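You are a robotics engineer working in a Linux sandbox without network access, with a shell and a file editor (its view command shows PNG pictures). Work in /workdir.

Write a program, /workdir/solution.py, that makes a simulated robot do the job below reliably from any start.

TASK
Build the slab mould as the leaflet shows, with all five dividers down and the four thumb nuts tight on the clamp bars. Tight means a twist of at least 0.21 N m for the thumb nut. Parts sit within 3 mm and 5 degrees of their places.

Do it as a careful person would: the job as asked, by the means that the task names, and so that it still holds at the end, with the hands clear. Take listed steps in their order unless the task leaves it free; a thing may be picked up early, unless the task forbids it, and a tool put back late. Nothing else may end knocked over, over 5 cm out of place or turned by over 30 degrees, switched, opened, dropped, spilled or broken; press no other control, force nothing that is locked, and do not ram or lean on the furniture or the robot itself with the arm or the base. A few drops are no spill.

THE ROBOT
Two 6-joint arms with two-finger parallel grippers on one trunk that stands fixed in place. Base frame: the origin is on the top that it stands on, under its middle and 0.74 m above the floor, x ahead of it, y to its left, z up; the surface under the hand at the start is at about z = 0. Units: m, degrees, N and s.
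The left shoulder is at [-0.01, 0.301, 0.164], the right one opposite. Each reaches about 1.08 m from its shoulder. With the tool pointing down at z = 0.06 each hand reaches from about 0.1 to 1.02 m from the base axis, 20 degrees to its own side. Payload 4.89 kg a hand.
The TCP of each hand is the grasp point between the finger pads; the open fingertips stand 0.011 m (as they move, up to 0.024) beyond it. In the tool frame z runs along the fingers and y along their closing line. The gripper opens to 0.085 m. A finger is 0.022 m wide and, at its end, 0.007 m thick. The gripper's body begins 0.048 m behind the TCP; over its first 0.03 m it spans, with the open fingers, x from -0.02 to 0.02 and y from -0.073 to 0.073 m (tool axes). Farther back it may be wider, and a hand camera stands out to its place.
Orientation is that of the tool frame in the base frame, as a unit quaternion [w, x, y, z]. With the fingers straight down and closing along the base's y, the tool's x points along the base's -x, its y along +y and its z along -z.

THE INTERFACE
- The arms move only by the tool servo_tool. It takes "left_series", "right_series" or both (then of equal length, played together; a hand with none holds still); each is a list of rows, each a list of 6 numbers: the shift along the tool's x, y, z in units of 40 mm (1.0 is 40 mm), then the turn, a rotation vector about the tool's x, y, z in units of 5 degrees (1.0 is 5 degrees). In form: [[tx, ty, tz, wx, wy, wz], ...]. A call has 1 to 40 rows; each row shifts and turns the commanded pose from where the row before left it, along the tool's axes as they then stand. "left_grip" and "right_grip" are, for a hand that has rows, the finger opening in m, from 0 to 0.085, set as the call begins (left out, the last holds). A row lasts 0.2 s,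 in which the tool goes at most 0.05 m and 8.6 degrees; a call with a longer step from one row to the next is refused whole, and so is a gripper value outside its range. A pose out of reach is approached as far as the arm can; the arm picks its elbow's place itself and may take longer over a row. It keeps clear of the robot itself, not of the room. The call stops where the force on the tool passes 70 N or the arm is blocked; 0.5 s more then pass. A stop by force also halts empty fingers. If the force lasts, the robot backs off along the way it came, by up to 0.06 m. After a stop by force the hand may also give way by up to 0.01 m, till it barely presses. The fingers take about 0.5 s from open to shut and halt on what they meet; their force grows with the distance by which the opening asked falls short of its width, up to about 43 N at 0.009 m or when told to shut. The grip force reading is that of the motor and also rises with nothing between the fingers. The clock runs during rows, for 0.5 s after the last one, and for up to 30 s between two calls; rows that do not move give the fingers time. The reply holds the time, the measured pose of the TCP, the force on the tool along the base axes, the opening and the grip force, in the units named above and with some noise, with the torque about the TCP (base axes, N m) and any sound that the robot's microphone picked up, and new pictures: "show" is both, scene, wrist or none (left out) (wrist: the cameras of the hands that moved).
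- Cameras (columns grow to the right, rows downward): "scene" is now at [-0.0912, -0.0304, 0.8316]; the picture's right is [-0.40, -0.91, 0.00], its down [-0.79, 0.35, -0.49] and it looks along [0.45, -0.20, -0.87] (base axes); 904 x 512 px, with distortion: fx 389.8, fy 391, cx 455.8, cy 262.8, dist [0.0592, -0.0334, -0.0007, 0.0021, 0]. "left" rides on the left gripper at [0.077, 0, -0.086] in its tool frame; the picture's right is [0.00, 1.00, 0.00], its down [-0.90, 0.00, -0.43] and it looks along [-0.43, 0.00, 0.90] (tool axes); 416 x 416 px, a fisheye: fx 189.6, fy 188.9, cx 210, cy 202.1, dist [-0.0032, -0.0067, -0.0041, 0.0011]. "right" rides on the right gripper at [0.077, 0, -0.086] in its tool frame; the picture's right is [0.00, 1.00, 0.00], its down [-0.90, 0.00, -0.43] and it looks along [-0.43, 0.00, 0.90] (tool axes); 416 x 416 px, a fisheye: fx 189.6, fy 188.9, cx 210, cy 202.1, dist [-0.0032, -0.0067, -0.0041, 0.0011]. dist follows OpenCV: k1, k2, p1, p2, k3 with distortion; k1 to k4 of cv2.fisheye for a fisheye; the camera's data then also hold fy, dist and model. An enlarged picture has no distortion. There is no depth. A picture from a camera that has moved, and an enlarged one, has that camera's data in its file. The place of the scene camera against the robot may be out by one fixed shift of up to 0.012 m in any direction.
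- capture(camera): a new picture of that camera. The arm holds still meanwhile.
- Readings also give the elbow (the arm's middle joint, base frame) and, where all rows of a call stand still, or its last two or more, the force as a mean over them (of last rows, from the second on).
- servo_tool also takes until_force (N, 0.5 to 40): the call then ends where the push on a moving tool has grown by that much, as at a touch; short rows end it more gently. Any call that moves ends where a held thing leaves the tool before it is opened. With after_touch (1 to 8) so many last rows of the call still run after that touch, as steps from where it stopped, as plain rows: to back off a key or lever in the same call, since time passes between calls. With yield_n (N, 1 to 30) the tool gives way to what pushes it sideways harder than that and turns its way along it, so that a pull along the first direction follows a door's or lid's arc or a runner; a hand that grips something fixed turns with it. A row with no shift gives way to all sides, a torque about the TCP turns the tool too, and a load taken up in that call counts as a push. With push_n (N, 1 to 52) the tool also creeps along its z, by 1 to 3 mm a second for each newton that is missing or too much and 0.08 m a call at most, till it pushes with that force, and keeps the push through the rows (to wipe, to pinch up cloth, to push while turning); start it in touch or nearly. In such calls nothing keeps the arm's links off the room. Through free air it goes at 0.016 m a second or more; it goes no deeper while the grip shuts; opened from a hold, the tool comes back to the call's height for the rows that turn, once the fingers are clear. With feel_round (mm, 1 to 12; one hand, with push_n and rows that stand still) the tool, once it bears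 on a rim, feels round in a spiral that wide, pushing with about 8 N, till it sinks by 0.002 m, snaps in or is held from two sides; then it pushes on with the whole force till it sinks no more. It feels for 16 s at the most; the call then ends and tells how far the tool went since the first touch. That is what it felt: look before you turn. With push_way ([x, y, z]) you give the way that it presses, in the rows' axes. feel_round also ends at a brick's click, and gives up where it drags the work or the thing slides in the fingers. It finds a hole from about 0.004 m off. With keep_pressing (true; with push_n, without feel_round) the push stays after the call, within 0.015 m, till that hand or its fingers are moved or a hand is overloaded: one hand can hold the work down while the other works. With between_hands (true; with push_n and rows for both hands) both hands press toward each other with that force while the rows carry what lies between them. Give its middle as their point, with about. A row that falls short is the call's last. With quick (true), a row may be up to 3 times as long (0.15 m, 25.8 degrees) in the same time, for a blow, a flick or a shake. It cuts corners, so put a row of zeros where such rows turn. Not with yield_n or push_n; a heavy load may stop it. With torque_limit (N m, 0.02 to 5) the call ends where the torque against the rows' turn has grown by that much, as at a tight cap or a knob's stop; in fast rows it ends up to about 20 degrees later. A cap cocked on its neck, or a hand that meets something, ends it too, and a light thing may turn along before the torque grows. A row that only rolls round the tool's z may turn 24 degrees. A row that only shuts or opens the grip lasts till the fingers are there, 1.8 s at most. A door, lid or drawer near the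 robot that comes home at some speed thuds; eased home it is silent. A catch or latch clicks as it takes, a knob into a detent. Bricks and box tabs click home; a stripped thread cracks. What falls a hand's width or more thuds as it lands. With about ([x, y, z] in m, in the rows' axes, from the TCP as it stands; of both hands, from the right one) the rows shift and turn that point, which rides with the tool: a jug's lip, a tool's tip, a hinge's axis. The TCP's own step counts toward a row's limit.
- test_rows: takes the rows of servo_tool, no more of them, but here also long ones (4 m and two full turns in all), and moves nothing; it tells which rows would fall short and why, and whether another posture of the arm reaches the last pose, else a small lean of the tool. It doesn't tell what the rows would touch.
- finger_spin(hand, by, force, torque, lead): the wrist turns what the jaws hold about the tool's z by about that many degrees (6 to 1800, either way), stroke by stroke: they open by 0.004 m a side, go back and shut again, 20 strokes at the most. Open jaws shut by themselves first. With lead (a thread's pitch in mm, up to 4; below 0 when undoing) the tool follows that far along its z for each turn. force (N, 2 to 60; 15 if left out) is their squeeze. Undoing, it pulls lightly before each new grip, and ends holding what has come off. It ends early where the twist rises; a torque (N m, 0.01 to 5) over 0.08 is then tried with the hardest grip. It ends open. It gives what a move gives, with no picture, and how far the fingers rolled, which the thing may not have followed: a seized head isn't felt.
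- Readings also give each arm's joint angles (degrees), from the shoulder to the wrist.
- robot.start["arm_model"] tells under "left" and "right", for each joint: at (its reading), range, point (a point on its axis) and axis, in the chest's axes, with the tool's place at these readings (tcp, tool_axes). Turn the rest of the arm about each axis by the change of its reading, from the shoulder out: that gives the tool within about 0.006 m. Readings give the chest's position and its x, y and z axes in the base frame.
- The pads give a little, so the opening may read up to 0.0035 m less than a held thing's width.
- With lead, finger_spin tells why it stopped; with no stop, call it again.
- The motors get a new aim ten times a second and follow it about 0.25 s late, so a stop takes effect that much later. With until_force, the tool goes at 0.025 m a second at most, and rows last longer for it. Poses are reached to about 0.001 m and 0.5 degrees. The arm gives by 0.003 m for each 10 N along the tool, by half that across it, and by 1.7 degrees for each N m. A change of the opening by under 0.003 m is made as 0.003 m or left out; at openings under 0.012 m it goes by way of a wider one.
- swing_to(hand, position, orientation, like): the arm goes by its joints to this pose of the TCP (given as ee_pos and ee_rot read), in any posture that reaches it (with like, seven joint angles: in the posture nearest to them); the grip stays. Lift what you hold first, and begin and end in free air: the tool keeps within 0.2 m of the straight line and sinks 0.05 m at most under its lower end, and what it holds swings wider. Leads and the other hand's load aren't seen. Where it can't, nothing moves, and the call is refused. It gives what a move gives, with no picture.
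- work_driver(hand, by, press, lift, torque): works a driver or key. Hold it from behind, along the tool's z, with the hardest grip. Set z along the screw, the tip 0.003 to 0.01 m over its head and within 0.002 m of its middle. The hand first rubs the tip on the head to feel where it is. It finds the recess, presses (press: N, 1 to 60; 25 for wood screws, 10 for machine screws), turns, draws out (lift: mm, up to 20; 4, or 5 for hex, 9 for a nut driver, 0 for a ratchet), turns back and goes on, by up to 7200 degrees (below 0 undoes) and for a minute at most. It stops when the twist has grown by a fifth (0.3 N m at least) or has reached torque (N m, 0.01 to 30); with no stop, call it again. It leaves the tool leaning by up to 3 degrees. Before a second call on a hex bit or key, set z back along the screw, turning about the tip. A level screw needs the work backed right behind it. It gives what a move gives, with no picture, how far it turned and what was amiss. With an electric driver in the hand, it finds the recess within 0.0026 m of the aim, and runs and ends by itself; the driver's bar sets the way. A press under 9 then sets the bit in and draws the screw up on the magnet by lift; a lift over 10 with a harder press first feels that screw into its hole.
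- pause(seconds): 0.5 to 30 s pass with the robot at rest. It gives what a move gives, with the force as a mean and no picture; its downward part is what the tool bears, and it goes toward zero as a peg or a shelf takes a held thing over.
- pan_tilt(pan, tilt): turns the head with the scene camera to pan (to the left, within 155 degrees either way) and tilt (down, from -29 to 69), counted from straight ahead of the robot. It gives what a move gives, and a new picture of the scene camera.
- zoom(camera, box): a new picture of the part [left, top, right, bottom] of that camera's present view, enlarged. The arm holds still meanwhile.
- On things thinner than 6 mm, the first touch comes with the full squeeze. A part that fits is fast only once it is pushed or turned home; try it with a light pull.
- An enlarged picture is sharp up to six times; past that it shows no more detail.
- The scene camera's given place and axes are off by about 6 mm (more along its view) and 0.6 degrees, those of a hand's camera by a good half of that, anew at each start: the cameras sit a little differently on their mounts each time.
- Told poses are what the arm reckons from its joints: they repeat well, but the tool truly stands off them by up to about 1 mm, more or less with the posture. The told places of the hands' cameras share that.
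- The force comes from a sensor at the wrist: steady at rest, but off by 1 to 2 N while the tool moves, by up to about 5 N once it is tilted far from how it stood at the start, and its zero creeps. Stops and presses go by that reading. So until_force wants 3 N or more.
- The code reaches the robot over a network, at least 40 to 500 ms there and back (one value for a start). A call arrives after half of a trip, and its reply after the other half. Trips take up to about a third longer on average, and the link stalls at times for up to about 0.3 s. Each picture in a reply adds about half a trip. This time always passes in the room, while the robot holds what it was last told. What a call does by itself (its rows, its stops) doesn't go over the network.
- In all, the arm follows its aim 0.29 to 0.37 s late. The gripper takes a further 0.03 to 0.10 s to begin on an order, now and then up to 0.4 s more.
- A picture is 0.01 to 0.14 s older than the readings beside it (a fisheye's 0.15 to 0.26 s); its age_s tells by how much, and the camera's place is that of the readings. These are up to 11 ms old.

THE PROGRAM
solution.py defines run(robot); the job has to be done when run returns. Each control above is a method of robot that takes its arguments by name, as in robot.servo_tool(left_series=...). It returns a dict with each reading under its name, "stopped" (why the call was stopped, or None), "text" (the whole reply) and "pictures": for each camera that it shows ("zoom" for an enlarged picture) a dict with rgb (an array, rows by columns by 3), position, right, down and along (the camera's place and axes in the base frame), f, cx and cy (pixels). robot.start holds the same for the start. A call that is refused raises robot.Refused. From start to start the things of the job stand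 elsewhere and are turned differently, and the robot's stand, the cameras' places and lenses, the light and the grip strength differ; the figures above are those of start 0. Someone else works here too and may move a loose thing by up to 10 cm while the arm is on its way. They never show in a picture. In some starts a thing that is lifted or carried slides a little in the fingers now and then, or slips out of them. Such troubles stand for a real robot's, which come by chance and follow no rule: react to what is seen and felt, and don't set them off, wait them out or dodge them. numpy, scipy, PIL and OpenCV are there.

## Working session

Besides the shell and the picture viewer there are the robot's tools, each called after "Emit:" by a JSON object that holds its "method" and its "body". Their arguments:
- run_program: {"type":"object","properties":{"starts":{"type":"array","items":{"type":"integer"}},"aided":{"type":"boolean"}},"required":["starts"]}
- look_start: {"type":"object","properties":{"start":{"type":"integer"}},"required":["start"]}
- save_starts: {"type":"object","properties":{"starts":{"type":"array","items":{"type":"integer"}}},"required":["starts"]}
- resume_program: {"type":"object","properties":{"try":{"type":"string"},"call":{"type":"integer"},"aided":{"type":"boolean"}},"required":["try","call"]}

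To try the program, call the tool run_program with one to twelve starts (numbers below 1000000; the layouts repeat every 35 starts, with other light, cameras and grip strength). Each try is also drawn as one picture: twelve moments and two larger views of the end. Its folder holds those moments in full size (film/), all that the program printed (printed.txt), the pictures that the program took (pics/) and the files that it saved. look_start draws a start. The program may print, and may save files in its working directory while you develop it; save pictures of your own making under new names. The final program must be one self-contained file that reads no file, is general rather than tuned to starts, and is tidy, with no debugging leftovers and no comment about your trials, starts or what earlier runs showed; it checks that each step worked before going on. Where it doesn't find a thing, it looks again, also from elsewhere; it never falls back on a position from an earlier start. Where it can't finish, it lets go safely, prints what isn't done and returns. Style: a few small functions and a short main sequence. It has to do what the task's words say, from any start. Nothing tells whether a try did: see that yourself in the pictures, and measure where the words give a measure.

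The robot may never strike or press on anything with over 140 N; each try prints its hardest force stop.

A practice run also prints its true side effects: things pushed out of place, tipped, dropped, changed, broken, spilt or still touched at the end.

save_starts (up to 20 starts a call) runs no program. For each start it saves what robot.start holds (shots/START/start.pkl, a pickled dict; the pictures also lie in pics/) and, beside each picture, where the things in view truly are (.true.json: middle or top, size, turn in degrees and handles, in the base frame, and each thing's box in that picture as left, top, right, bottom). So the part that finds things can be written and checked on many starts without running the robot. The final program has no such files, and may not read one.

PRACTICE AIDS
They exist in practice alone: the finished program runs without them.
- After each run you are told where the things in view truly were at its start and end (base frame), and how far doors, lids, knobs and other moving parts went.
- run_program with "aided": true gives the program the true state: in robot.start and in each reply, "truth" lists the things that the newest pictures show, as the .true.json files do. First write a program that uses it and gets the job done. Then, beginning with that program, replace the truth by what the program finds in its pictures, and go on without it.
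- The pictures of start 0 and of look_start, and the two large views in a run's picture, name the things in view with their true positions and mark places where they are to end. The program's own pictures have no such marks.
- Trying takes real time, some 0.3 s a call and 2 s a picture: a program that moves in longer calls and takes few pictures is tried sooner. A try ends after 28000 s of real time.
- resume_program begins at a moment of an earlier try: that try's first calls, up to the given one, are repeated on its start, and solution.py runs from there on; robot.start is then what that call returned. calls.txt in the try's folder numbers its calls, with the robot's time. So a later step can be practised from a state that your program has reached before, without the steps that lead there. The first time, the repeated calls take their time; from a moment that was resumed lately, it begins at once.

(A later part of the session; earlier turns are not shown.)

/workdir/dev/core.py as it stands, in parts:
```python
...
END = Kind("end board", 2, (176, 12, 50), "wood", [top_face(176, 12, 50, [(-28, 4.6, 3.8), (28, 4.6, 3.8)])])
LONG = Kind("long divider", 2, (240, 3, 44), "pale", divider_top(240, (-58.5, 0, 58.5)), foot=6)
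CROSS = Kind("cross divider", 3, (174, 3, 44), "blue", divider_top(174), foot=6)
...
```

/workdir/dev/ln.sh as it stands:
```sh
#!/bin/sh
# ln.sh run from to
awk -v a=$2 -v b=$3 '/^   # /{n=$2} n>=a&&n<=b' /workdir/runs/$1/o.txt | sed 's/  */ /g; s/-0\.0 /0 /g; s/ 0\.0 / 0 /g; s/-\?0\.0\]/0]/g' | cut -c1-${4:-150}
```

```bash
cd /workdir && grep -B1 "found long" runs/034_start20/o.txt | grep -v "^--" | sed 's/  */ /g; s/long divider//; s/False//' | awk 'NR%2{a=$2;next}{print substr(a,1,4),$0}' | cut -c1-90 | awk '{k=int($6/1)","$7;print}' | head -60
```

```text
0.70  found  [240. 44. 3.]  [359.6 492.3 11.6 | -89.6 1.7 -0.2]
0.75  found  [240. 44. 3.]  [347.7 498.5 21.0 | 89.3 6.8 -3.0]
0.67  found  [240. 44. 3.]  [348.4 493.4 13.9 | 90.2 -0.3 -3.3]
0.76  found  [240. 44. 3.]  [359.2 491.5 11.1 | 90.9 -3.7 -3.0]
0.78  found  [240. 44. 3.]  [359.5 493.6 12.3 | -89.7 0.3 0.5]
0.80  found  [240. 3. 44.]  [407.0 476.1 9.6 | -90.5 -3.3 14.0]
0.73  found  [240. 44. 3.]  [359.3 492.9 12.2 | 90.2 -0.8 2.8]
0.69  found  [240. 44. 3.]  [359.9 462.1 7.1 | -89.7 1.7 6.5]
0.66  found  [240. 44. 3.]  [315.3 462.9 3.5 | 90.0 0.4 6.5]
0.67  found  [240. 44. 3.]  [349.4 465.0 13.3 | 90.1 -1.1 -2.5]
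0.67  found  [240. 44. 3.]  [360.3 464.5 11.2 | -89.4 1.6 0.9]
0.67  found  [240. 44. 3.]  [349.2 463.9 11.3 | 90.0 -1.9 3.7]
0.65  found  [240. 44. 3.]  [349.1 493.2 15.1 | 90.3 -0.3 -2.8]
0.80  found  [240. 44. 3.]  [360.3 461.3 12.7 | 91.2 -6.0 -2.8]
0.64  found  [240. 44. 3.]  [349.4 492.8 13.0 | 90.4 -0.8 -2.1]
0.73  found  [240. 44. 3.]  [349.4 498.2 26.0 | 90.0 8.1 -0.4]
0.85  found  [240. 3. 44.]  [409.5 477.0 6.7 | -89.7 0.4 17.7]
0.72  found  [240. 44. 3.]  [360.6 464.7 13.0 | 90.1 -1.3 1.5]
0.72  found  [240. 44. 3.]  [360.6 463.6 6.2 | 90.5 0.4 -3.8]
0.68  found  [240. 44. 3.]  [360.1 464.6 12.6 | -89.4 1.3 -1.2]
0.69  found  [240. 44. 3.]  [360.0 463.3 12.3 | -89.4 3.2 -1.2]
0.66  found  [240. 44. 3.]  [349.1 492.8 14.8 | 90.4 -0.3 -2.9]
0.80  found  [240. 44. 3.]  [360.2 462.1 12.9 | -89.3 5.4 1.3]
0.66  found  [240. 44. 3.]  [349.0 464.2 15.3 | 90.3 -1.4 -3.0]
0.67  found  [240. 44. 3.]  [349.2 464.8 13.9 | 90.3 -1.4 -3.5]
0.85  found  [240. 44. 3.]  [359.7 463.7 13.5 | 91.0 -2.6 -3.5]
0.77  found  [240. 44. 3.]  [349.3 466.6 14.9 | -90.1 -0.6 5.0]
0.69  found  [240. 44. 3.]  [360.3 464.3 11.8 | 90.5 -2.1 0.3]
0.74  found  [240. 44. 3.]  [360.4 464.3 11.3 | -89.5 2.0 0.1]
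0.76  found  [240. 44. 3.]  [360.3 464.7 11.8 | 90.4 -1.4 -1.8]
0.66  found  [240. 44. 3.]  [361.0 463.0 6.3 | -89.6 0.7 8.8]
0.72  found  [240. 44. 3.]  [349.1 464.6 14.4 | 90.4 -1.1 -2.6]
0.74  found  [240. 44. 3.]  [360.0 492.3 9.1 | -88.5 3.8 6.4]
0.70  found  [240. 44. 3.]  [349.8 497.4 24.0 | 90.2 6.9 -2.1]
0.84  found  [240. 3. 44.]  [408.4 477.2 9.7 | -90.7 -2.8 17.7]
0.76  found  [240. 44. 3.]  [360.4 464.5 12.6 | 90.4 -1.0 2.3]
0.73  found  [240. 44. 3.]  [360.3 464.6 12.7 | 90.5 -1.2 3.9]
0.64  found  [240. 44. 3.]  [360.1 463.7 13.0 | -89.6 2.3 -1.2]
0.70  found  [240. 44. 3.]  [360.0 492.4 12.6 | -89.4 1.8 1.4]
0.85  found  [240. 44. 3.]  [360.8 461.7 11.9 | 90.6 -5.5 -2.8]
0.68  found  [240. 44. 3.]  [349.1 464.3 14.3 | 90.4 -1.2 -3.1]
0.77  found  [240. 44. 3.]  [349.9 467.7 25.9 | -90.0 -6.8 2.2]
0.71  found  [240. 44. 3.]  [360.7 463.9 9.7 | -89.4 1.7 4.0]
0.70  found  [240. 44. 3.]  [360.0 463.9 10.9 | 90.7 -2.5 -1.9]
0.68  found  [240. 44. 3.]  [360.2 463.7 12.0 | 90.7 -1.8 -1.1]
0.67  found  [240. 44. 3.]  [360.7 464.2 11.3 | -89.5 1.5 2.1]
0.75  found  [240. 44. 3.]  [348.9 465.4 14.4 | 90.3 -0.8 0.1]
0.84  found  [240. 3. 44.]  [409.1 473.2 5.1 | -89.4 0.2 15.7]
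0.78  found  [240. 44. 3.]  [360.3 464.9 13.6 | 90.4 -0.3 3.6]
0.66  found  [240. 44. 3.]  [360.5 463.5 7.7 | 90.4 0.4 -0.3]
0.71  found  [240. 44. 3.]  [361.0 463.4 6.0 | -89.4 -0.4 7.9]
0.70  found  [240. 44. 3.]  [349.5 444.7 13.5 | 90.4 -1.3 -3.4]
0.67  found  [240. 44. 3.]  [349.5 473.0 14.6 | -89.6 0.9 4.5]
0.79  found  [240. 44. 3.]  [360.7 471.3 10.2 | 91.1 -4.3 -2.4]
0.76  found  [240. 44. 3.]  [348.5 472.2 13.1 | 91.3 -3.3 4.2]
0.70  found  [240. 44. 3.]  [350.2 444.9 13.9 | -89.7 1.8 6.2]
0.69  found  [240. 44. 3.]  [343.1 442.4 13.9 | -91.6 0.8 2.6]
0.67  found  [240. 44. 3.]  [343.4 443.4 14.9 | -91.5 0.3 4.2]
0.70  found  [240. 44. 3.]  [348.3 444.4 15.1 | -89.6 1.4 4.8]
0.64  found  [240. 44. 3.]  [215.3 492.0 22.4 | 89.9 -1.1 1.4]
```

```bash
cd /workdir && dev/ln.sh 034_start32 116 133; echo; dev/ln.sh 034_start32 207 220; echo;  dev/ln.sh 034_start32 659 672; echo; dev/ln.sh 034_start32 686 700
```

```text
 # 116 t245 R 1 LOOK [308.7 -330.9 160.5 | 8.7 0 0] F 0.28 -1.21 -2.05 M 0.22 0.06 -0.01 w25.9 
 hold [-0.1 0.1 -52.4 | -0.1 0 0] 0.98
 mould 0.99 [301.0 -274.6 0 | 8.6 0 0] s1(0.3 -0.8 -0.1)
 err [-0.9 40.3 11.1 | -0.1 -0.1 0]
 # 117 t246 R 1 [316.0 -371.4 148.8 | 8.7 -0.1 0] F -0.4 -1.2 -1.4 M 0.17 -0.01 0.03 w25.9 
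 # 118 t247 R 1 LOOK [316.0 -371.1 148.8 | 8.7 0 0] F -0.32 -1.01 -1.54 M 0.16 0.01 0.03 w25.9 
 err [0.3 -0.5 -0.6 | -0.1 0 0]
 # 119 t249 R 1 [315.4 -370.3 150.2 | 8.7 -0.1 0] F -0.2 -1.6 -2.3 M 0.25 -0.01 0.01 w25.9 
 # 120 t250 R 1 LOOK [315.5 -370.4 150.2 | 8.7 0 0] F -0.18 -1.43 -2.21 M 0.24 -0.01 0.01 w25.9 
 err [-0.1 0.2 0.8 | -0.1 0 0]
 # 121 t251 R 1 until_force=6 [315.5 -370.4 140.7 | 8.7 -0.1 0] F 0 -1.1 -1.8 M 0.19 0.02 0.01 w25.9 
 # 122 t252 R 1 LOOK [315.4 -370.4 140.7 | 8.7 0 0] F -0.02 -1.04 -1.94 M 0.17 0.06 0.01 w25.9 
 # 123 t254 R 2 until_force=7 [315.8 -370.2 126.3 | 8.6 0 0] F -0.2 -0.9 -1.7 M 0.06 -0.02 -0.03 w25.9 STOP touch 
 # 124 t255 R 1 LOOK [315.9 -370.2 126.7 | 8.6 0 0] F -0.36 -1.13 -1.72 M 0.13 -0.01 -0.01 w25.9 
> wiggle right 0.002
 # 125 t262 R 30 [316.1 -370.2 121.9 | 8.6 -0.1 -0.1] F 0.11 -1.43 -1.33 M 0.12 0.02 -0.03 w25.9 
 # 126 t266 R 2 until_force=12 [315.8 -370.3 68.5 | 8.6 0 0] F -0.1 -1.2 -2.0 M 0.18 -0.01 0.01 w25.9 STOP touch 
 # 127 t267 R 1 LOOK [315.8 -370.4 68.7 | 8.6 0 0] F -0.15 -1.02 -2.06 M 0.16 -0.02 0.01 w25.9 
 # 128 t268 R 1 grip=0.04 [315.8 -370.4 68.7 | 8.6 0 0] F -0.18 -1.01 -0.39 M 0.18 -0.03 0.03 w39.7 
 # 129 t269 R 1 [315.5 -370.1 103.5 | 8.6 -0.1 0] F -0.2 -0.8 -0.5 M 0.1 0 0.02 w39.7 
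 # 130 t271 R 3 grip=0.0 [315.4 -366.9 103.3 | 8.6 0 0] F 0.16 -0.99 -0.21 M 0.21 0.06 0.02 w0.0 
 # 131 t273 R 1 until_force=8 [314.8 -366.2 89.8 | 8.6 0 0] F 0 -1.2 1.8 M 0.17 -0.05 0.02 w0.0 STOP touch 
 # 132 t274 R 1 [315.4 -366.7 89.9 | 8.6 0 0] F -0.31 -1.02 0.99 M 0.11 0 0.01 w0.0 
excess 0.2
 # 133 t275 R 3 grip=0.06 [315.3 -366.6 154.8 | 8.6 -0.1 -0.1] F 0.2 -1.1 -0.2 M 0.17 0.06 0.01 w60.0 

 # 207 t417 R 14 [323.9 -223.2 169.3 | -16.8 0 -0.1] F -0.5 -0.3 0.2 M 0.06 -0.04 0.03 w2.9 
 # 208 t418 R 1 [336.5 -185.6 152.3 | -16.8 0 -0.1] F -0.6 -0.4 -0.2 M 0.08 -0.06 0.02 w2.9 
 # 209 t419 R 1 LOOK [336.5 -185.9 152.3 | -16.8 0 0] F -0.42 -0.5 -0.18 M 0.11 0 0.01 w2.9 
 # 210 zoom {'5.52 times; it has an f, cx and cy of its own': ''}
 # 211 zoom {'2.06 times; it has an f, cx and cy of its own': ''}
 hold [0 0.6 -46.6 | 0 0 0] 0.74
 mould 0.97 [333.6 -197.1 0 | -17.1 0 0] s0(0 -0.2 -0.0) s1(0.4 -1.0 -0.1) e1(-0.8 1.0 0.4) e0(1.1 0.9 0.1)
 err [-0.7 41.0 34.7 | 0.2 0 0]
 # 212 t422 R 2 [325.4 -225.3 117.5 | -16.9 0 0] F -0.7 -0.4 -0.2 M 0.06 -0.06 -0.01 w2.9 
 # 213 t423 R 1 LOOK [325.5 -225.1 117.6 | -16.8 0 0] F -0.67 -0.33 -0.23 M 0.02 -0.06 -0.01 w2.9 
 err [0.3 0.3 0 | 0.1 0 0]
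 # 214 t424 R 1 until_force=6 [325.4 -225.2 109.9 | -16.8 -0.5 0] F -1.1 -0.2 2.1 M 0.02 -0.28 0.02 w2.9 
 # 215 t425 R 1 LOOK [325.5 -225.2 109.8 | -16.8 -0.5 0] F -1.24 -0.46 2.07 M 0.05 -0.3 0.02 w2.9 
> wiggle right 0.002 -0.002
 # 216 t432 R 30 [323.8 -224.8 104.8 | -16.8 0 0] F -0.17 -0.85 -0.25 M 0.16 0.04 -0.03 w2.9 
 # 217 t433 R 2 [323.8 -224.8 104.8 | -16.8 0 0] F -0.16 -0.87 -0.23 M 0.18 -0.02 -0.03 w2.9 
 # 218 t436 R 1 until_force=7 [323.9 -225.0 62.5 | -16.9 0.3 -0.1] F 0 -1.1 1.4 M 0.21 0.02 -0.01 w2.9 STOP touch 
 # 219 t437 R 1 LOOK [323.7 -224.9 62.8 | -16.9 0.2 -0.3] F -0.37 -0.96 1.18 M 0.2 0.11 -0.02 w2.9 
 # 220 t439 R 1 grip=0.017 [323.7 -224.9 62.7 | -16.9 0.2 -0.3] F -0.39 -0.99 0.51 M 0.13 -0.02 -0.01 w16.8 

 # 659 t1316 R 1 [420.8 -178.1 135.0 | 72.8 0 -0.2] F -1.3 -0.1 -0.4 M 0.07 -0.17 -0.02 w24.0 
 # 660 t1317 R 1 LOOK [420.9 -178.1 134.8 | 72.8 0 -0.2] F -1.06 -0.25 -0.49 M 0.08 -0.14 -0.04 w24.0 
 hold [-28.7 0.1 -27.9 | -0.2 0 0] 0.97
 mould 0.89 [335.3 -180.5 0 | -17.6 0 0] s0(0.0 0.5 0.3) s1(0.5 1.1 0.0) l0(0.0 -1.1 0.1) l1(0 -0.3 0.1) e1(-0.1 0.8 -0.1) e0(1.3 0 -0.3)
 err [-0.6 42.1 9.9 | -0.1 0 0]
 # 661 t1318 R 1 [461.8 -190.6 124.9 | 72.8 0 -0.2] F -1.3 0.1 -0.2 M 0.03 -0.18 -0.01 w24.0 
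 # 662 t1320 R 1 LOOK [461.8 -190.6 124.6 | 72.8 0 -0.2] F -1.28 0.34 -0.19 M 0.01 -0.16 -0.01 w24.0 
 err [-0.2 -0.7 -0.3 | 0 -0.1 0]
 # 663 t1321 R 1 [461.1 -189.8 124.7 | 72.8 0 -0.2] F -1.2 0.3 -0.2 M 0.02 -0.15 -0.02 w24.0 
 # 664 t1322 R 1 LOOK [461.1 -189.9 124.7 | 72.8 0 -0.2] F -1.28 0.34 -0.24 M 0.02 -0.15 -0.02 w24.0 
 err [0.3 0.2 -0.2 | 0 0 0]
 # 665 t1323 R 1 until_force=6 [461.1 -189.7 116.3 | 72.8 0 0] F -2.1 0.4 -0.1 M 0.01 -0.21 0.02 w24.0 
 # 666 t1324 R 1 LOOK [461.1 -189.7 116.3 | 72.8 0 0] F -2.0 0.49 -0.06 M 0 -0.19 0.02 w24.0 
 # 667 t1326 R 1 until_force=7 [461.1 -189.5 99.8 | 72.8 0 -0.2] F -1.4 0 -0.6 M 0.06 -0.11 0.01 w24.0 STOP touch 
 # 668 t1327 R 1 LOOK [461.1 -189.5 99.9 | 72.8 0 0] F -1.51 0.19 -0.77 M 0.04 -0.14 0.01 w24.0 
> wiggle right 0.002
 # 669 t1334 R 30 [461.0 -189.4 95.9 | 72.8 0 -0.2] F -1.67 0.23 0.17 M -0.01 -0.23 0 w24.0 
 # 670 t1335 R 1 until_force=12 [461.2 -189.5 93.6 | 72.8 0.1 -0.1] F -4.1 -1.4 8.6 M 0.04 -0.11 0.02 w24.0 
 # 671 t1336 R 1 LOOK [461.2 -189.4 93.6 | 72.8 0.1 -0.1] F -4.1 -1.1 8.75 M 0.01 -0.12 -0.01 w24.0 
 # 672 t1338 R 1 grip=0.038 [461.1 -189.5 93.5 | 72.8 0.1 -0.1] F -1.59 -0.34 0.29 M 0.06 -0.17 -0.01 w38.1 

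 # 686 t1366 R 2 until_force=12 [248.8 -887.8 112.6 | 0.3 -0.3 0.2] F -1.0 -0.1 -0.7 M 0.02 -0.12 -0.04 w24.0 
> build_in plan 0.7 slot0 turn0 grip 0.3 right clamp bar[248.6 -888.1 0 | 0.5 0 0] hand[0.0 0 27.5 | 0 0.0 0] o38
 # 687 t1372 R 22 [218.8 -143.2 152.9 | 72.3 0 -0.3] F -1.3 -0.2 0.3 M 0.04 -0.19 -0.01 w24.0 
 # 688 t1372 R 1 [257.0 -155.4 135.6 | 72.2 0.1 -0.1] F -1.2 0.5 0.2 M -0.07 -0.15 -0.03 w24.0 
 # 689 t1374 R 1 LOOK [257.5 -156.0 135.9 | 72.3 0 -0.2] F -1.12 0.21 0.22 M -0.06 -0.18 -0.02 w24.0 
 hold [-0.5 0.2 -27.6 | 0.1 0 0] 0.98
 mould 0.96 [335.0 -180.7 0 | -17.5 0 0] s0(0.3 0.5 0.3) s1(0.4 0.9 -0.0) l0(0.0 -1.2 0.0) l1(0 -0.3 0.0) e1(-0.1 0.8 -0.1) e0(1.3 0.1 -0.4)
 err [-0.2 -41.6 11.3 | -0.2 0 -0.1]
 # 690 t1375 R 1 [218.1 -142.9 124.5 | 72.3 0 -0.3] F -1.0 -0.2 -0.7 M 0.05 -0.12 -0.03 w24.0 
 # 691 t1376 R 1 LOOK [218.3 -143.1 124.4 | 72.3 0.1 -0.2] F -0.87 0 -0.23 M 0.02 -0.11 -0.04 w24.0 
 err [0.3 -0.3 -0.2 | -0.2 0 -0.1]
 # 692 t1378 R 1 until_force=6 [218.2 -143.6 119.2 | 72.3 0.1 -0.2] F -0.8 0.2 -0.2 M -0.01 -0.12 -0.05 w24.0 STOP touch 
 # 693 t1379 R 1 LOOK [218.3 -143.6 119.4 | 72.3 0.1 -0.2] F -0.97 0.31 -0.26 M 0 -0.11 -0.05 w24.0 
> wiggle right 0.002 0.000
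 # 694 t1386 R 30 [218.6 -143.5 117.0 | 72.2 -0.2 -0.3] F -1.55 -3.5 5.38 M 0.12 -0.22 -0.05 w24.0 
 # 695 t1387 R 2 [218.5 -143.5 116.8 | 72.2 -0.2 -0.3] F -1.46 -3.74 5.26 M 0.13 -0.23 -0.05 w24.0 
> wiggle right 0.003 -0.000
 # 696 t1394 R 30 [218.1 -142.7 111.2 | 72.5 -0.2 0] F -3.92 1.2 1.06 M 0.16 -0.13 0.08 w24.0 
 # 697 t1395 R 2 [218.0 -142.7 111.2 | 72.5 -0.2 0] F -3.94 1.11 0.85 M 0.1 -0.11 0.07 w24.0 
 # 698 t1397 R 1 until_force=7 [217.9 -143.0 93.0 | 72.4 0.3 0] F -1.6 0.5 0.9 M 0.05 -0.19 0.02 w24.0 STOP touch 
 # 699 t1398 R 1 LOOK [217.8 -143.1 93.3 | 72.4 0.2 -0.3] F -2.05 0.29 1.41 M -0.14 -0.11 -0.03 w24.0 
 # 700 t1399 R 1 grip=0.038 [217.9 -143.1 93.3 | 72.4 -0.1 0.1] F -1.76 0.37 0.94 M -0.05 -0.2 -0.01 w38.1 
```

```bash
cd /workdir; wc -l src/*.py dev/hook.py; cat b.sh; cat dev/hook.py
```

```text
   155 src/10_parts.py
   111 src/15_body.py
   170 src/20_fit.py
   105 src/25_find.py
   176 src/27_fallen.py
   101 src/30_arm.py
   158 src/35_bench.py
   215 src/40_plan.py
    58 src/45_look.py
   424 src/50_job.py
   173 src/55_recover.py
    99 src/60_main.py
   140 dev/hook.py
  2085 total
#!/bin/sh
# usage: b.sh "dict(stop='thumb nut',run='017',call=12)"
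cd /workdir; echo "${1:-dict()}" > dev/cfg.txt; cat src/*.py dev/hook.py > solution.py; cp solution.py dev/core.py; python3 -c "import solution" && rm -rf __pycache__


# ======== dev wrapper
import sys as _sys, pickle as _pk, time as _time, traceback as _tb, os as _os
_G=globals()
_CFG=eval(open('/workdir/dev/cfg.txt').read())
class _Rec:
    def __init__(s,robot):
        s._r=robot; s.start=robot.start; s.Refused=robot.Refused; s.n=_CFG.get('call',0); s.last=robot.start
        s._f=open('rec.pkl','wb'); s._dump(('start',{'call':s.n},robot.start))
    def _dump(s,e):
        r=e[2]
        if isinstance(r,dict) and r.get('pictures'):
            r=dict(r); r['pictures']={k:dict(p,rgb=cv2.imencode('.png',p['rgb'],[cv2.IMWRITE_PNG_COMPRESSION,1])[1]) for k,p in r['pictures'].items()}
        _pk.dump((e[0],e[1],r),s._f); s._f.flush()
    def __getattr__(s,name):
        if name.startswith('__'): raise AttributeError(name)
        def call(**k):
            s.n+=1
            if (name in('capture','zoom') or 'show' in k) and _B: _save('v%d'%s.n)
            try: r=getattr(s._r,name)(**k)
            except s._r.Refused as e:
                s._dump((name,k,str(e))); print('   #',s.n,name,'REFUSED',e); raise
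            s._dump((name,k,r)); _show(s.n,name,k,r); s.last=r
            return r
        return call
def _e6(T): return '[%.1f %.1f %.1f | %.1f %.1f %.1f]'%(*T[:3,3]*1e3,*Rotation.from_matrix(T[:3,:3]).as_euler('ZYX',degrees=True))
def _show(n,name,k,r):
    x={a:b for a,b in r.items() if not a.startswith(('left_','right_','left joints','right joints','chest','head','stops so far','stopped in')) and a not in('text','stopped','time_s','truth','pictures')}
    if name in('capture','zoom','test_rows','pan_tilt'): print('   #',n,name,x or ''); return
    for side in ('left','right'):
        if side+'_series' in k or k.get('hand')==side:
            o=' '.join('%s=%s'%(a.replace(side+'_',''),round(b,4) if isinstance(b,float) else b) for a,b in k.items() if 'series' not in a and a not in('hand',)).replace('show=wrist','LOOK')
            w,a,b,c=r[side+'_ee_rot'];T=frame(Rotation.from_quat([a,b,c,w]).as_matrix(),r[side+'_ee_pos'])@TOOL
            print('   #',n,'t%.0f'%r['time_s'],side[0].upper(),len(k.get(side+'_series',[])),o,_e6(T),'F',*r.get(side+'_mean force',r[side+'_wrist_force']),'M',*r[side+'_moment'],'w%.1f'%(r[side+'_gripper_width']*1e3),('STOP '+r['stopped'].split('): ')[-1].split(';')[0][:70].replace('the force on the tool changed by as much as was asked','touch')) if r['stopped'] else '',('EXTRA '+str(x)) if x else '')
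Bench.found=None;_B=[];_CK=[None];_none=None
class _P(_pk.Pickler):
    def persistent_id(s,o):
        if isinstance(o,_Rec): return 'robot'
        if type(o).__name__=='function' and '<' in o.__qualname__: return '_none'
        if isinstance(o,Kind): return ([k for k,v in _G.items() if v is o]+['LYING[%s]'%k for k,v in _G.items() if v is o.standing])[0]
        if isinstance(o,type) and _G.get(o.__name__) is o: return o.__name__
        if isinstance(o,np.ndarray) and o.size>1e5 and not (s.full and o.shape==GRID_SHAPE): return 'big'
def _save(tag):
    import io
    f=io.BytesIO();p=_P(f);p.full=tag[0]=='c';p.dump(_B[0])
    if _CK[0] is None:_CK[0]=open('ck.pkl','wb')
    _pk.dump((tag,__import__('zlib').compress(f.getvalue(),1)),_CK[0]);_CK[0].flush()
def _load(run,tag,robot=None):
    import io,glob,zlib
    f=open(glob.glob(f'/workdir/runs/{run}*/ck.pkl')[0],'rb')
    while True:
        t,d=_pk.load(f)
        if t==tag: break
    u=_pk.Unpickler(io.BytesIO(zlib.decompress(d)));u.persistent_load=lambda n:robot if n=='robot' else np.ones(GRID_SHAPE) if n=='big' else eval(n,_G)
    return u.load()
def _fmt(a):
    if isinstance(a,Kind): return a.name
    if isinstance(a,Part): return a.kind.name+_e6(a.pose)
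    if isinstance(a,Arm): return a.side
    if isinstance(a,Plan): return 'plan %.1f slot%d turn%d %s'%(a.cost,a.slot,a.turn,_fmt(a.grip))
    if isinstance(a,Grip): return 'grip %.1f %s %s hand%s o%.0f'%(a.cost,a.arm.side,_fmt(a.part),_e6(a.hand),a.opening*1e3)
    if isinstance(a,np.ndarray) and a.shape==(4,4): return _e6(a)
    if isinstance(a,(float,np.floating)): return '%.3f'%a
    if isinstance(a,(int,str,bool,np.bool_)): return str(a)
    return ''
def _trace(owner,name,before=None,after=None):
    if not (name in owner if isinstance(owner,dict) else hasattr(owner,name)): return
    f=owner[name] if isinstance(owner,dict) else getattr(owner,name)
    def g(*a,**k):
        if before: before(*a)
        r=f(*a,**k)
        if after: after(r,*a)
        return r
    owner.__setitem__(name,g) if isinstance(owner,dict) else setattr(owner,name,g)
def _say(name): return lambda *a:print('>',name,*[s for s in map(_fmt,a) if s])
class _Done(BaseException): pass
def _step(b):
    kind=next((k for k in ORDER if b.open_slots(k)),BASE)
    n=b.arms[0].robot.n;print('=====',kind.name,'call',n,'t',b.readings['time_s'],'cpu %.0f'%_time.process_time());_save('c%d'%n)
    if _CFG.get('stop')==kind.name or _CFG.get('stop')=='lost' and not b.lost and not any(a.errand for a in b.arms): raise _Done
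def _stock(r,b,*a):
    print('  room',*[_e6(T) for T,_ in b.room]);print('  base',_e6(b.base.pose),'clutter',(b.clutter==0).sum())
    for k in ORDER: print('  stock',k.name,*[_e6(p.pose) for p in b.loose(k)])
def _install():
    for n in 'inspect take build_in calibrate look_round set_down slide move_aside back_off put_aside wiggle recover hand_over drag_clear look_about'.split(): _trace(_G,n,_say(n))
    _trace(_G,'next_step',_step);_trace(Bench,'take_stock',None,_stock)
    _trace(_G,'calibrate',None,lambda r,b,a:print('  mount',_e6(a.mount),_e6(b.base.pose)))
    _trace(_G,'fit',None,lambda r,*a:_G.__setitem__('_share',r[1]))
    _trace(_G,'locate',None,lambda r,*a:_G.__setitem__('_share',r[1]))
    _trace(_G,'measure_hold',None,lambda r,a,*v:print('      hold',_e6(a.hold),'%.2f'%_share))
    _trace(_G,'nudge',lambda a,h,g:print('      err',_e6(inv(g)@h@a.hold)))
    _trace(Bench,'confirm',None,lambda r,b,v,p,*a:print('      confirm',_fmt(p),'%.2f'%_share))
    _trace(Bench,'measure_mould',None,lambda r,b,*a:print('      mould %.2f'%r,_e6(b.base.pose),*['%s%d(%.1f %.1f %.1f)'%(p.kind.name[0],p.slot,*(inv(SEATS[p.kind][p.slot])@p.seat)[:2,3]*1e3,wrap(yaw_of(inv(SEATS[p.kind][p.slot])@p.seat),180)) for p in b.built() if p.kind in(SIDE,END,LONG)]))
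    _trace(_G,'press_home',None,lambda r,*a:print('excess %.1f'%(r*1e3)));_trace(_G,'spin_tight',None,lambda r,*a:print('tight',r))
    _trace(_G,'resting',None,lambda r,*a:print('      found',r[0].name,(r[0].size*1e3).round(),r[0] is NUT_ON_HEAD,_e6(r[1])))
    _lk=likeliest
    def lk(found,near,least):
        found=list(found);print('      cands',*['%.2f%s t%.0f'%(s,(T[:3,3]*1e3).round(),tilt_of(T)) for s,T in sorted(found,key=lambda f:-f[0])[:5]]);return _lk(found,near,least)
    _G['likeliest']=lk
    _trace(Trouble,'__init__',lambda s,*a:print('!! TROUBLE',*a))
    def true(kind,near):
        T=_B[0].readings.get('truth') or [];T=T['things'] if isinstance(T,dict) else T
        t=min([t for t in T if t['name']==kind.name],key=lambda t:norm(t['centre']-near[:3,3]),default=None)
        return t and '%s yaw %d tilt %d'%(np.round(np.array(t['centre'])*1e3),t['yaw'],t['tilt'])
    _G['_true']=true
    _trace(_G,'resting',None,lambda r,k,T:print('      TRUE',true(k,T)))
    if 'chaos' in _CFG:
        rng=[];lf=lift;mv=Arm.move
        def dice(p):
            if not rng: rng.append(np.random.default_rng([_CFG.get('seed',0),int(abs(_B[0].base.pose[1,3])*1e6)]))
            return rng[0].random()<p
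        def fall(a,way):
            print('CHAOS',a.held.kind.name);a.follow(way,grip=a.opening+.004);a.grip(0)
            if not a.feels(a.held.kind): raise Trouble('chaos: left the tool')
        def lift2(a):
            if a.held not in _B[0].lost and a.held.kind.name in _CFG.get('kinds',a.held.kind.name) and dice(_CFG['chaos']):
                end=a.aim@pose(z=LOOK);travel(a,[a.aim@pose(z=rng[0].uniform(.035,.085))],until_force=12);fall(a,[a.aim]);travel(a,[end])
            else: lf(a)
        _G['lift']=lift2
    if 'code' in _CFG: exec(open('/workdir/dev/'+_CFG['code']).read(),_G)
_run=run
def run(robot):
    out=_sys.stdout; _sys.stdout=open('o.txt','w',buffering=1)
    np.set_printoptions(precision=2,suppress=True,linewidth=200)
    R=_Rec(robot);_install();init=Bench.__init__
    def make(b,robot):
        if 'call' in _CFG:
            b.__dict__.update(_load(_CFG['run'],_CFG.get('tag','c')+str(_CFG['call']),R).__dict__);_G['get_ready']=lambda b:None
            if 'clutter' in _CFG: b.clutter=_load(_CFG['run'],'c%d'%_CFG['clutter']).clutter
            for a in b.arms: a.__dict__.setdefault('errand',None)
            b.__dict__.setdefault('lost',[]);b.__dict__.setdefault('setbacks',0);b.ready=True;b.found=None
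        else: init(b,robot)
        _B.append(b)
    Bench.__init__=make
    try: _run(R)
    except _Done: pass
    except Exception: print(_tb.format_exc()); print(_tb.format_exc()[-300:],file=out)
    print('END t',_B[0].readings['time_s'],'cpu %.0f'%_time.process_time())
    _sys.stdout=out
```

```bash
cd /workdir; cat src/55_recover.py src/60_main.py
```

```text
# ---------------------------------------------------------------- picking up what has fallen

def look_again(bench, kind):
    """Look over the whole table for standing parts. If none of a kind shows, one must have fallen."""
    bench.take_stock(look_round(bench))
    if not bench.loose(kind):
        bench.lost.append(Part(kind, bench.base.pose))


def look_about(bench, T, height, count):
    """Pictures from all round a place, taken as they are asked for."""
    arms = sorted(bench.arms, key=lambda arm: abs(polar(arm, T)[0] - .42))
    for turn in (np.arange(count) / count + .38 * next(bench.rounds)) * 2 * np.pi:
        x, y = T[:2, 3] + .075 * np.array([np.cos(turn), np.sin(turn)])
        for arm in arms:
            yaw = polar(arm, T)[1] - 20 * arm.linkage.sign
            views = peek(bench, arm, [pose(x, y, height + more, yaw + twist) @ pose(.06)
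                                      for more in (0, .06, .14) for twist in (0, 60, -60, 120, -120)])
            if views:
                yield views[0]
                break


def likeliest(found, near, least):
    """The poses that are trusted enough, those near the place of the fall first."""
    return [T for trust, T in sorted(found, key=lambda f: gap(f[1], near)[0] / 2 - f[0]) if trust > least]


def seek_nut(bench, views, near):
    """The pose of a nut that is not accounted for, from a close look at each likely place in the pictures."""
    known = [part.pose for part in bench.parts if part.kind is NUT]
    lumps = likeliest(dark_lumps(views, bench.boxes()), near, .25)
    for lump in itertools.islice((T for T in lumps if all(gap(T, K)[0] > .028 for K in known)), 4):
        pictures = [p for view in look_about(bench, lump, .16, 3) for p in (view, view.arm.zoom(view, lump[:3, 3], 70))]
        close, zooms = pictures[::2], pictures[1::2]
        for T in likeliest([f for f in dark_lumps(close, bench.boxes()) if gap(f[1], lump)[0] < .035], lump, .2)[:1]:
            for S in likeliest(nut_poses(close, zooms, T[:3, 3], bench.boxes()), lump, .5):
                return S
        known.append(lump)
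    return None


def seek(bench, part):
    """The pose of a lost part, looked for round the place of its fall and then on the whole table."""
    kind, near = part.kind.standing, part.pose

    def close_to(place):
        views = list(look_about(bench, place, .24, 5))
        for view in views[:2]:
            bench.review(view)
        return views

    def places():
        yield near
        found = likeliest(find_lying(look_round(bench), kind, bench.boxes()), near, .4)
        yield from distinct(found, lambda T: T[None, :3, 3], .08, 3)
    if kind is NUT:
        T = seek_nut(bench, close_to(near), near)
        return seek_nut(bench, look_round(bench), near) if T is None else T
    for place in places():
        found = likeliest(find_lying(close_to(place), kind, bench.boxes()), near, .64)
        if found and norm((found[0] - place)[:2, 3]) > .12:
            found = likeliest(find_lying(close_to(found[0]), kind, bench.boxes()), near, .64)
        if found:
            return found[0]
    return None


def hand_over(bench, giver):
    """Let the other hand take a lying part by its top, each hand leaning half way. Returns the new grip."""
    taker, part, kind = giver.other, giver.held, giver.held.kind.righted
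    hold, opening = giver.hold @ part.kind.step, kind.width + .024
    along = inv(hold)[0, 3]
    hands = [pose(along + x) @ hand for x in (-.062, .062) for _, hand in holds(kind)[:2] if abs(along + x) < kind.length / 2 - .015]
    meetings = [pose(x, y, z, yaw) @ pose(roll=45 * taker.linkage.sign) @ pose(yaw=flip) for x, y, z, yaw, flip
                in itertools.product((.33, .43), (0, .1, -.1), (.22, .32), (0, 25, -25), (0, 180))]

    def cost(T, hand):
        others = giver.linkage.balls([T @ inv(hold)], giver.opening + .014)[0][0]
        return (risk(bench, giver, [T @ inv(hold), T @ inv(hold) @ pose(z=LOOK)], giver.opening, giver.load, margin=.05).max()
                + risk(bench, taker, [T @ hand, T @ hand @ pose(z=LOOK)], opening, margin=.05, others=others).max()
                + 5 * abs(hand[0, 3]) + T[2, 3])
    T, hand = sorted(itertools.product(meetings, hands), key=lambda choice: cost(*choice))[3 * bench.setbacks]
    go(bench, giver, T @ inv(hold))
    T = giver.look().hand @ hold
    grip = Grip(0, taker, part, hand, opening, inv(hand))
    go(bench, taker, T @ hand @ pose(z=LOOK), grip=opening, alone=False)
    try:
        travel(taker, [T @ hand], until_force=6)
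        pinch(grip._replace(part=Part(kind, T)))
    except Trouble:
        taker.move(T @ hand @ pose(z=LOOK))
        raise
    part.kind, taker.held, taker.hold, taker.errand = kind, part, grip.hold, lambda: put_aside(bench, grip)
    let_go(giver, giver.opening + .014)
    return grip


def stand_up(bench, grip):
    """Stand a part that was picked up as it lay on the table, a quarter turn nearer to upright if it needs that."""
    kind = grip.part.kind
    if kind in TIPPING and grip.hold[2, 0] > .5:
        grip.part.kind, grip = kind.righted, grip._replace(hold=grip.hold @ kind.step)
    elif kind in LYING.values():
        grip = hand_over(bench, grip.arm)
    grip.arm.errand = lambda: put_aside(bench, grip)
    grip.arm.errand()


def drag_clear(bench, part):
    """Draw a part that leaves no room for the fingers away from its neighbours, by pressing on it."""
    start, top = part.pose, part.kind.height + TIP
    touches = np.array([start @ pose(x * part.kind.length, 0, top, yaw) for x in (0, .15, -.15) for yaw in range(0, 360, 45)])
    choices = []
    for yaw, length in itertools.product(range(0, 360, 45), (.025, .06, .12)):
        shift = pose(*pose(yaw=yaw_of(start) + yaw)[:2, 0] * length)
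        part.pose = shift @ start
        depths = box_overlap(carried([start, *between(start, part.pose, .01)], part_balls(part.kind, 0)), bench.boxes())
        if depths.max() < max(depths[0], 0) + .003:
            for grip in easy_grips(bench, part, bench.arms)[:1]:
                costs = np.maximum(*(risk(bench, grip.arm, hands, 0, part=part) for hands in (touches, shift @ touches)))
                choices.append((grip.cost + costs.min() + 10 * length, grip.arm, touches[costs.argmin()], shift))
    part.pose = start
    cost, arm, touch, shift = min(choices, key=lambda choice: choice[0], default=(np.inf,) * 4)
    if cost > 3 * TOO_RISKY:
        raise NoWay(f"no grip on a fallen {part.kind.name}")
    go(bench, arm, touch @ pose(z=LOOK), then=[touch, shift @ touch], grip=0)
    arm.move(touch @ pose(z=-.012), until_force=5)
    arm.move(arm.aim @ pose(z=-.002))
    arm.move(shift @ arm.aim, until_force=15)
    part.pose = shift @ start
    travel(arm, [arm.aim @ pose(z=LOOK)])


def fetchable(bench, grip):
    """Whether a hand can get to a grip and away again with the part."""
    arm, part = grip.arm, grip.part
    middle = around(arm, .45, 45 * arm.linkage.sign, HIGH, 25 * arm.linkage.sign)
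    load = carried(grip.hold, part_balls(part.kind))
    return route(bench, arm, middle, part.pose @ grip.hand @ pose(z=LOOK), grip.opening, load)[0] < TOO_RISKY


def free_up(bench, part):
    """Make room for the fingers round a part, by moving a loose neighbour or else the part itself."""
    halo = carried([part.pose], part_balls(part.kind, .02 + .01 * bench.setbacks))
    T, half = part.box
    for other in sorted(bench.loose(), key=lambda other: -box_overlap(halo, [other.box])[0]):
        if box_overlap(halo, [other.box])[0] > 0 and move_aside(bench, other, keep_out=[(T, half + .04)]):
            return
    drag_clear(bench, part)


def recover(bench, part):
    """Find a lost part and bring it a step nearer to standing on the table."""
    bench.found = None
    T = seek(bench, part)
    if T is None:
        bench.lost.remove(part)
        raise Trouble(f"a fallen {part.kind.name} is not to be seen")
    part.kind, part.pose = kind, T = resting(part.kind.standing, T)
    choice = easy_grips(bench, part, bench.arms)[bench.setbacks // 2 * 2:]
    grip = next((grip for grip in choice[:20] if fetchable(bench, grip)), None)
    if choice and kind is kind.standing and tilt_of(T) < 5 and T[2, 3] < kind.foot + .004:
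        bench.lost.remove(part)
        bench.parts.append(part)
        bench.put(part, pose(*T[:2, 3], kind.foot * (T[2, 3] > .003), yaw_of(T)))
    elif grip:
        take(bench, grip, lambda: stand_up(bench, grip))
    else:
        bench.found = part
        free_up(bench, part)


# ---------------------------------------------------------------- the job

MOST_STEPS, MOST_SETBACKS = 120, 10


def get_ready(bench):
    """Find the base and the walls, calibrate both hand cameras and find the parts."""
    views = look_round(bench)
    for arm in bench.arms[::-1]:
        calibrate(bench, arm)
    bench.room = find_room(views, bench.base.pose)
    bench.take_stock(views)
    bench.ready = True


def add_part(bench, kind):
    """Build in the next part of a kind, or first make the room that this needs."""
    plan = best_plan(bench, bench.loose(kind), bench.open_slots(kind), bench.arms)
    part, awkward = plan.grip.part, plan.cost > TOO_RISKY
    if make_room(bench, awkward) or awkward and relay(bench, part):
        return
    if plan.grip.cost < 2 * TOO_RISKY:
        inspect(bench, plan.grip)
        plan = best_plan(bench, [part], [plan.slot], [plan.grip.arm])
    elif not easy_grips(bench, part, bench.arms):
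        bench.mistakes.append(part.pose)
        bench.lose(part)
    if plan.cost > 2 * TOO_RISKY:
        raise NoWay(f"no grip on a {kind.name}")
    take(bench, plan.grip, lambda: build_in(bench, plan))


def next_step(bench):
    """What is to be done next, as a function, or None when the mould is built."""
    errands = [arm.errand for arm in bench.arms if arm.errand]
    kind = next((kind for kind in ORDER if bench.open_slots(kind)), None)
    if errands or not kind:
        return errands[0] if errands else None
    if not bench.ready:
        return lambda: get_ready(bench)
    if bench.lost and (bench.setbacks < 4 or not bench.loose(kind)):
        return lambda: recover(bench, max(bench.lost, key=lambda part: part.kind.standing is kind))
    return lambda: (add_part if bench.loose(kind) else look_again)(bench, kind)


def back_off(bench):
    """After trouble: lift the hands clear, and note a part that has left the fingers or has to be let go."""
    for arm in bench.arms:
        lowest = height_over(arm, pose()) if arm.held else arm.pose[2, 3] - TIP
        clear = raised(arm.aim, CRUISE - lowest)
        snagged = lowest < CRUISE - .01 and arm.move(clear, until_force=15)
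        if arm.held and (snagged or not arm.feels(arm.held.kind)):
            arm.held.pose = arm.pose @ arm.hold
            bench.lose(arm.held)
            arm.grip(arm.held.kind.width + .01)
            arm.held = arm.errand = None
            if snagged:
                arm.move(clear, until_force=15)


def clear_hands(bench):
    """Put down what a hand still holds, and take both hands up and away from the work."""
    for arm in bench.arms:
        if arm.held:
            with suppress(Trouble):
                put_aside(bench, Grip(0, arm, arm.held, inv(arm.hold), 0, arm.hold))
        if arm.held:
            arm.move(raised(arm.aim, -height_over(arm, pose())), until_force=5)
            arm.grip(arm.opening + .01)
            arm.held = None
            arm.move(arm.aim @ pose(z=LOOK), until_force=15)
        with suppress(Trouble):
            go(bench, arm, raised(arm.aim, max(0, .28 - arm.aim[2, 3])))


def report(bench):
    missing = [f"{len(bench.open_slots(kind))} x {kind.name}" for kind in ORDER if bench.open_slots(kind)]
    if missing:
        print("Not done. Still to be built in:", ", ".join(missing))
    elif any(arm.errand for arm in bench.arms):
        print("Not done. The last thumb nut is not known to be tight.")
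    else:
        print("Done. All boards, dividers and bars are down, and the four thumb nuts are tight.")


def run(robot):
    bench = Bench(robot)
    for step in itertools.islice(iter(lambda: next_step(bench), None), MOST_STEPS):
        try:
            step()
            bench.setbacks = 0
        except (Trouble, robot.Refused) as trouble:
            bench.setbacks += 1
            back_off(bench)
            if bench.setbacks == MOST_SETBACKS:
                print("Giving up:", trouble)
                break
    clear_hands(bench)
    report(bench)
```

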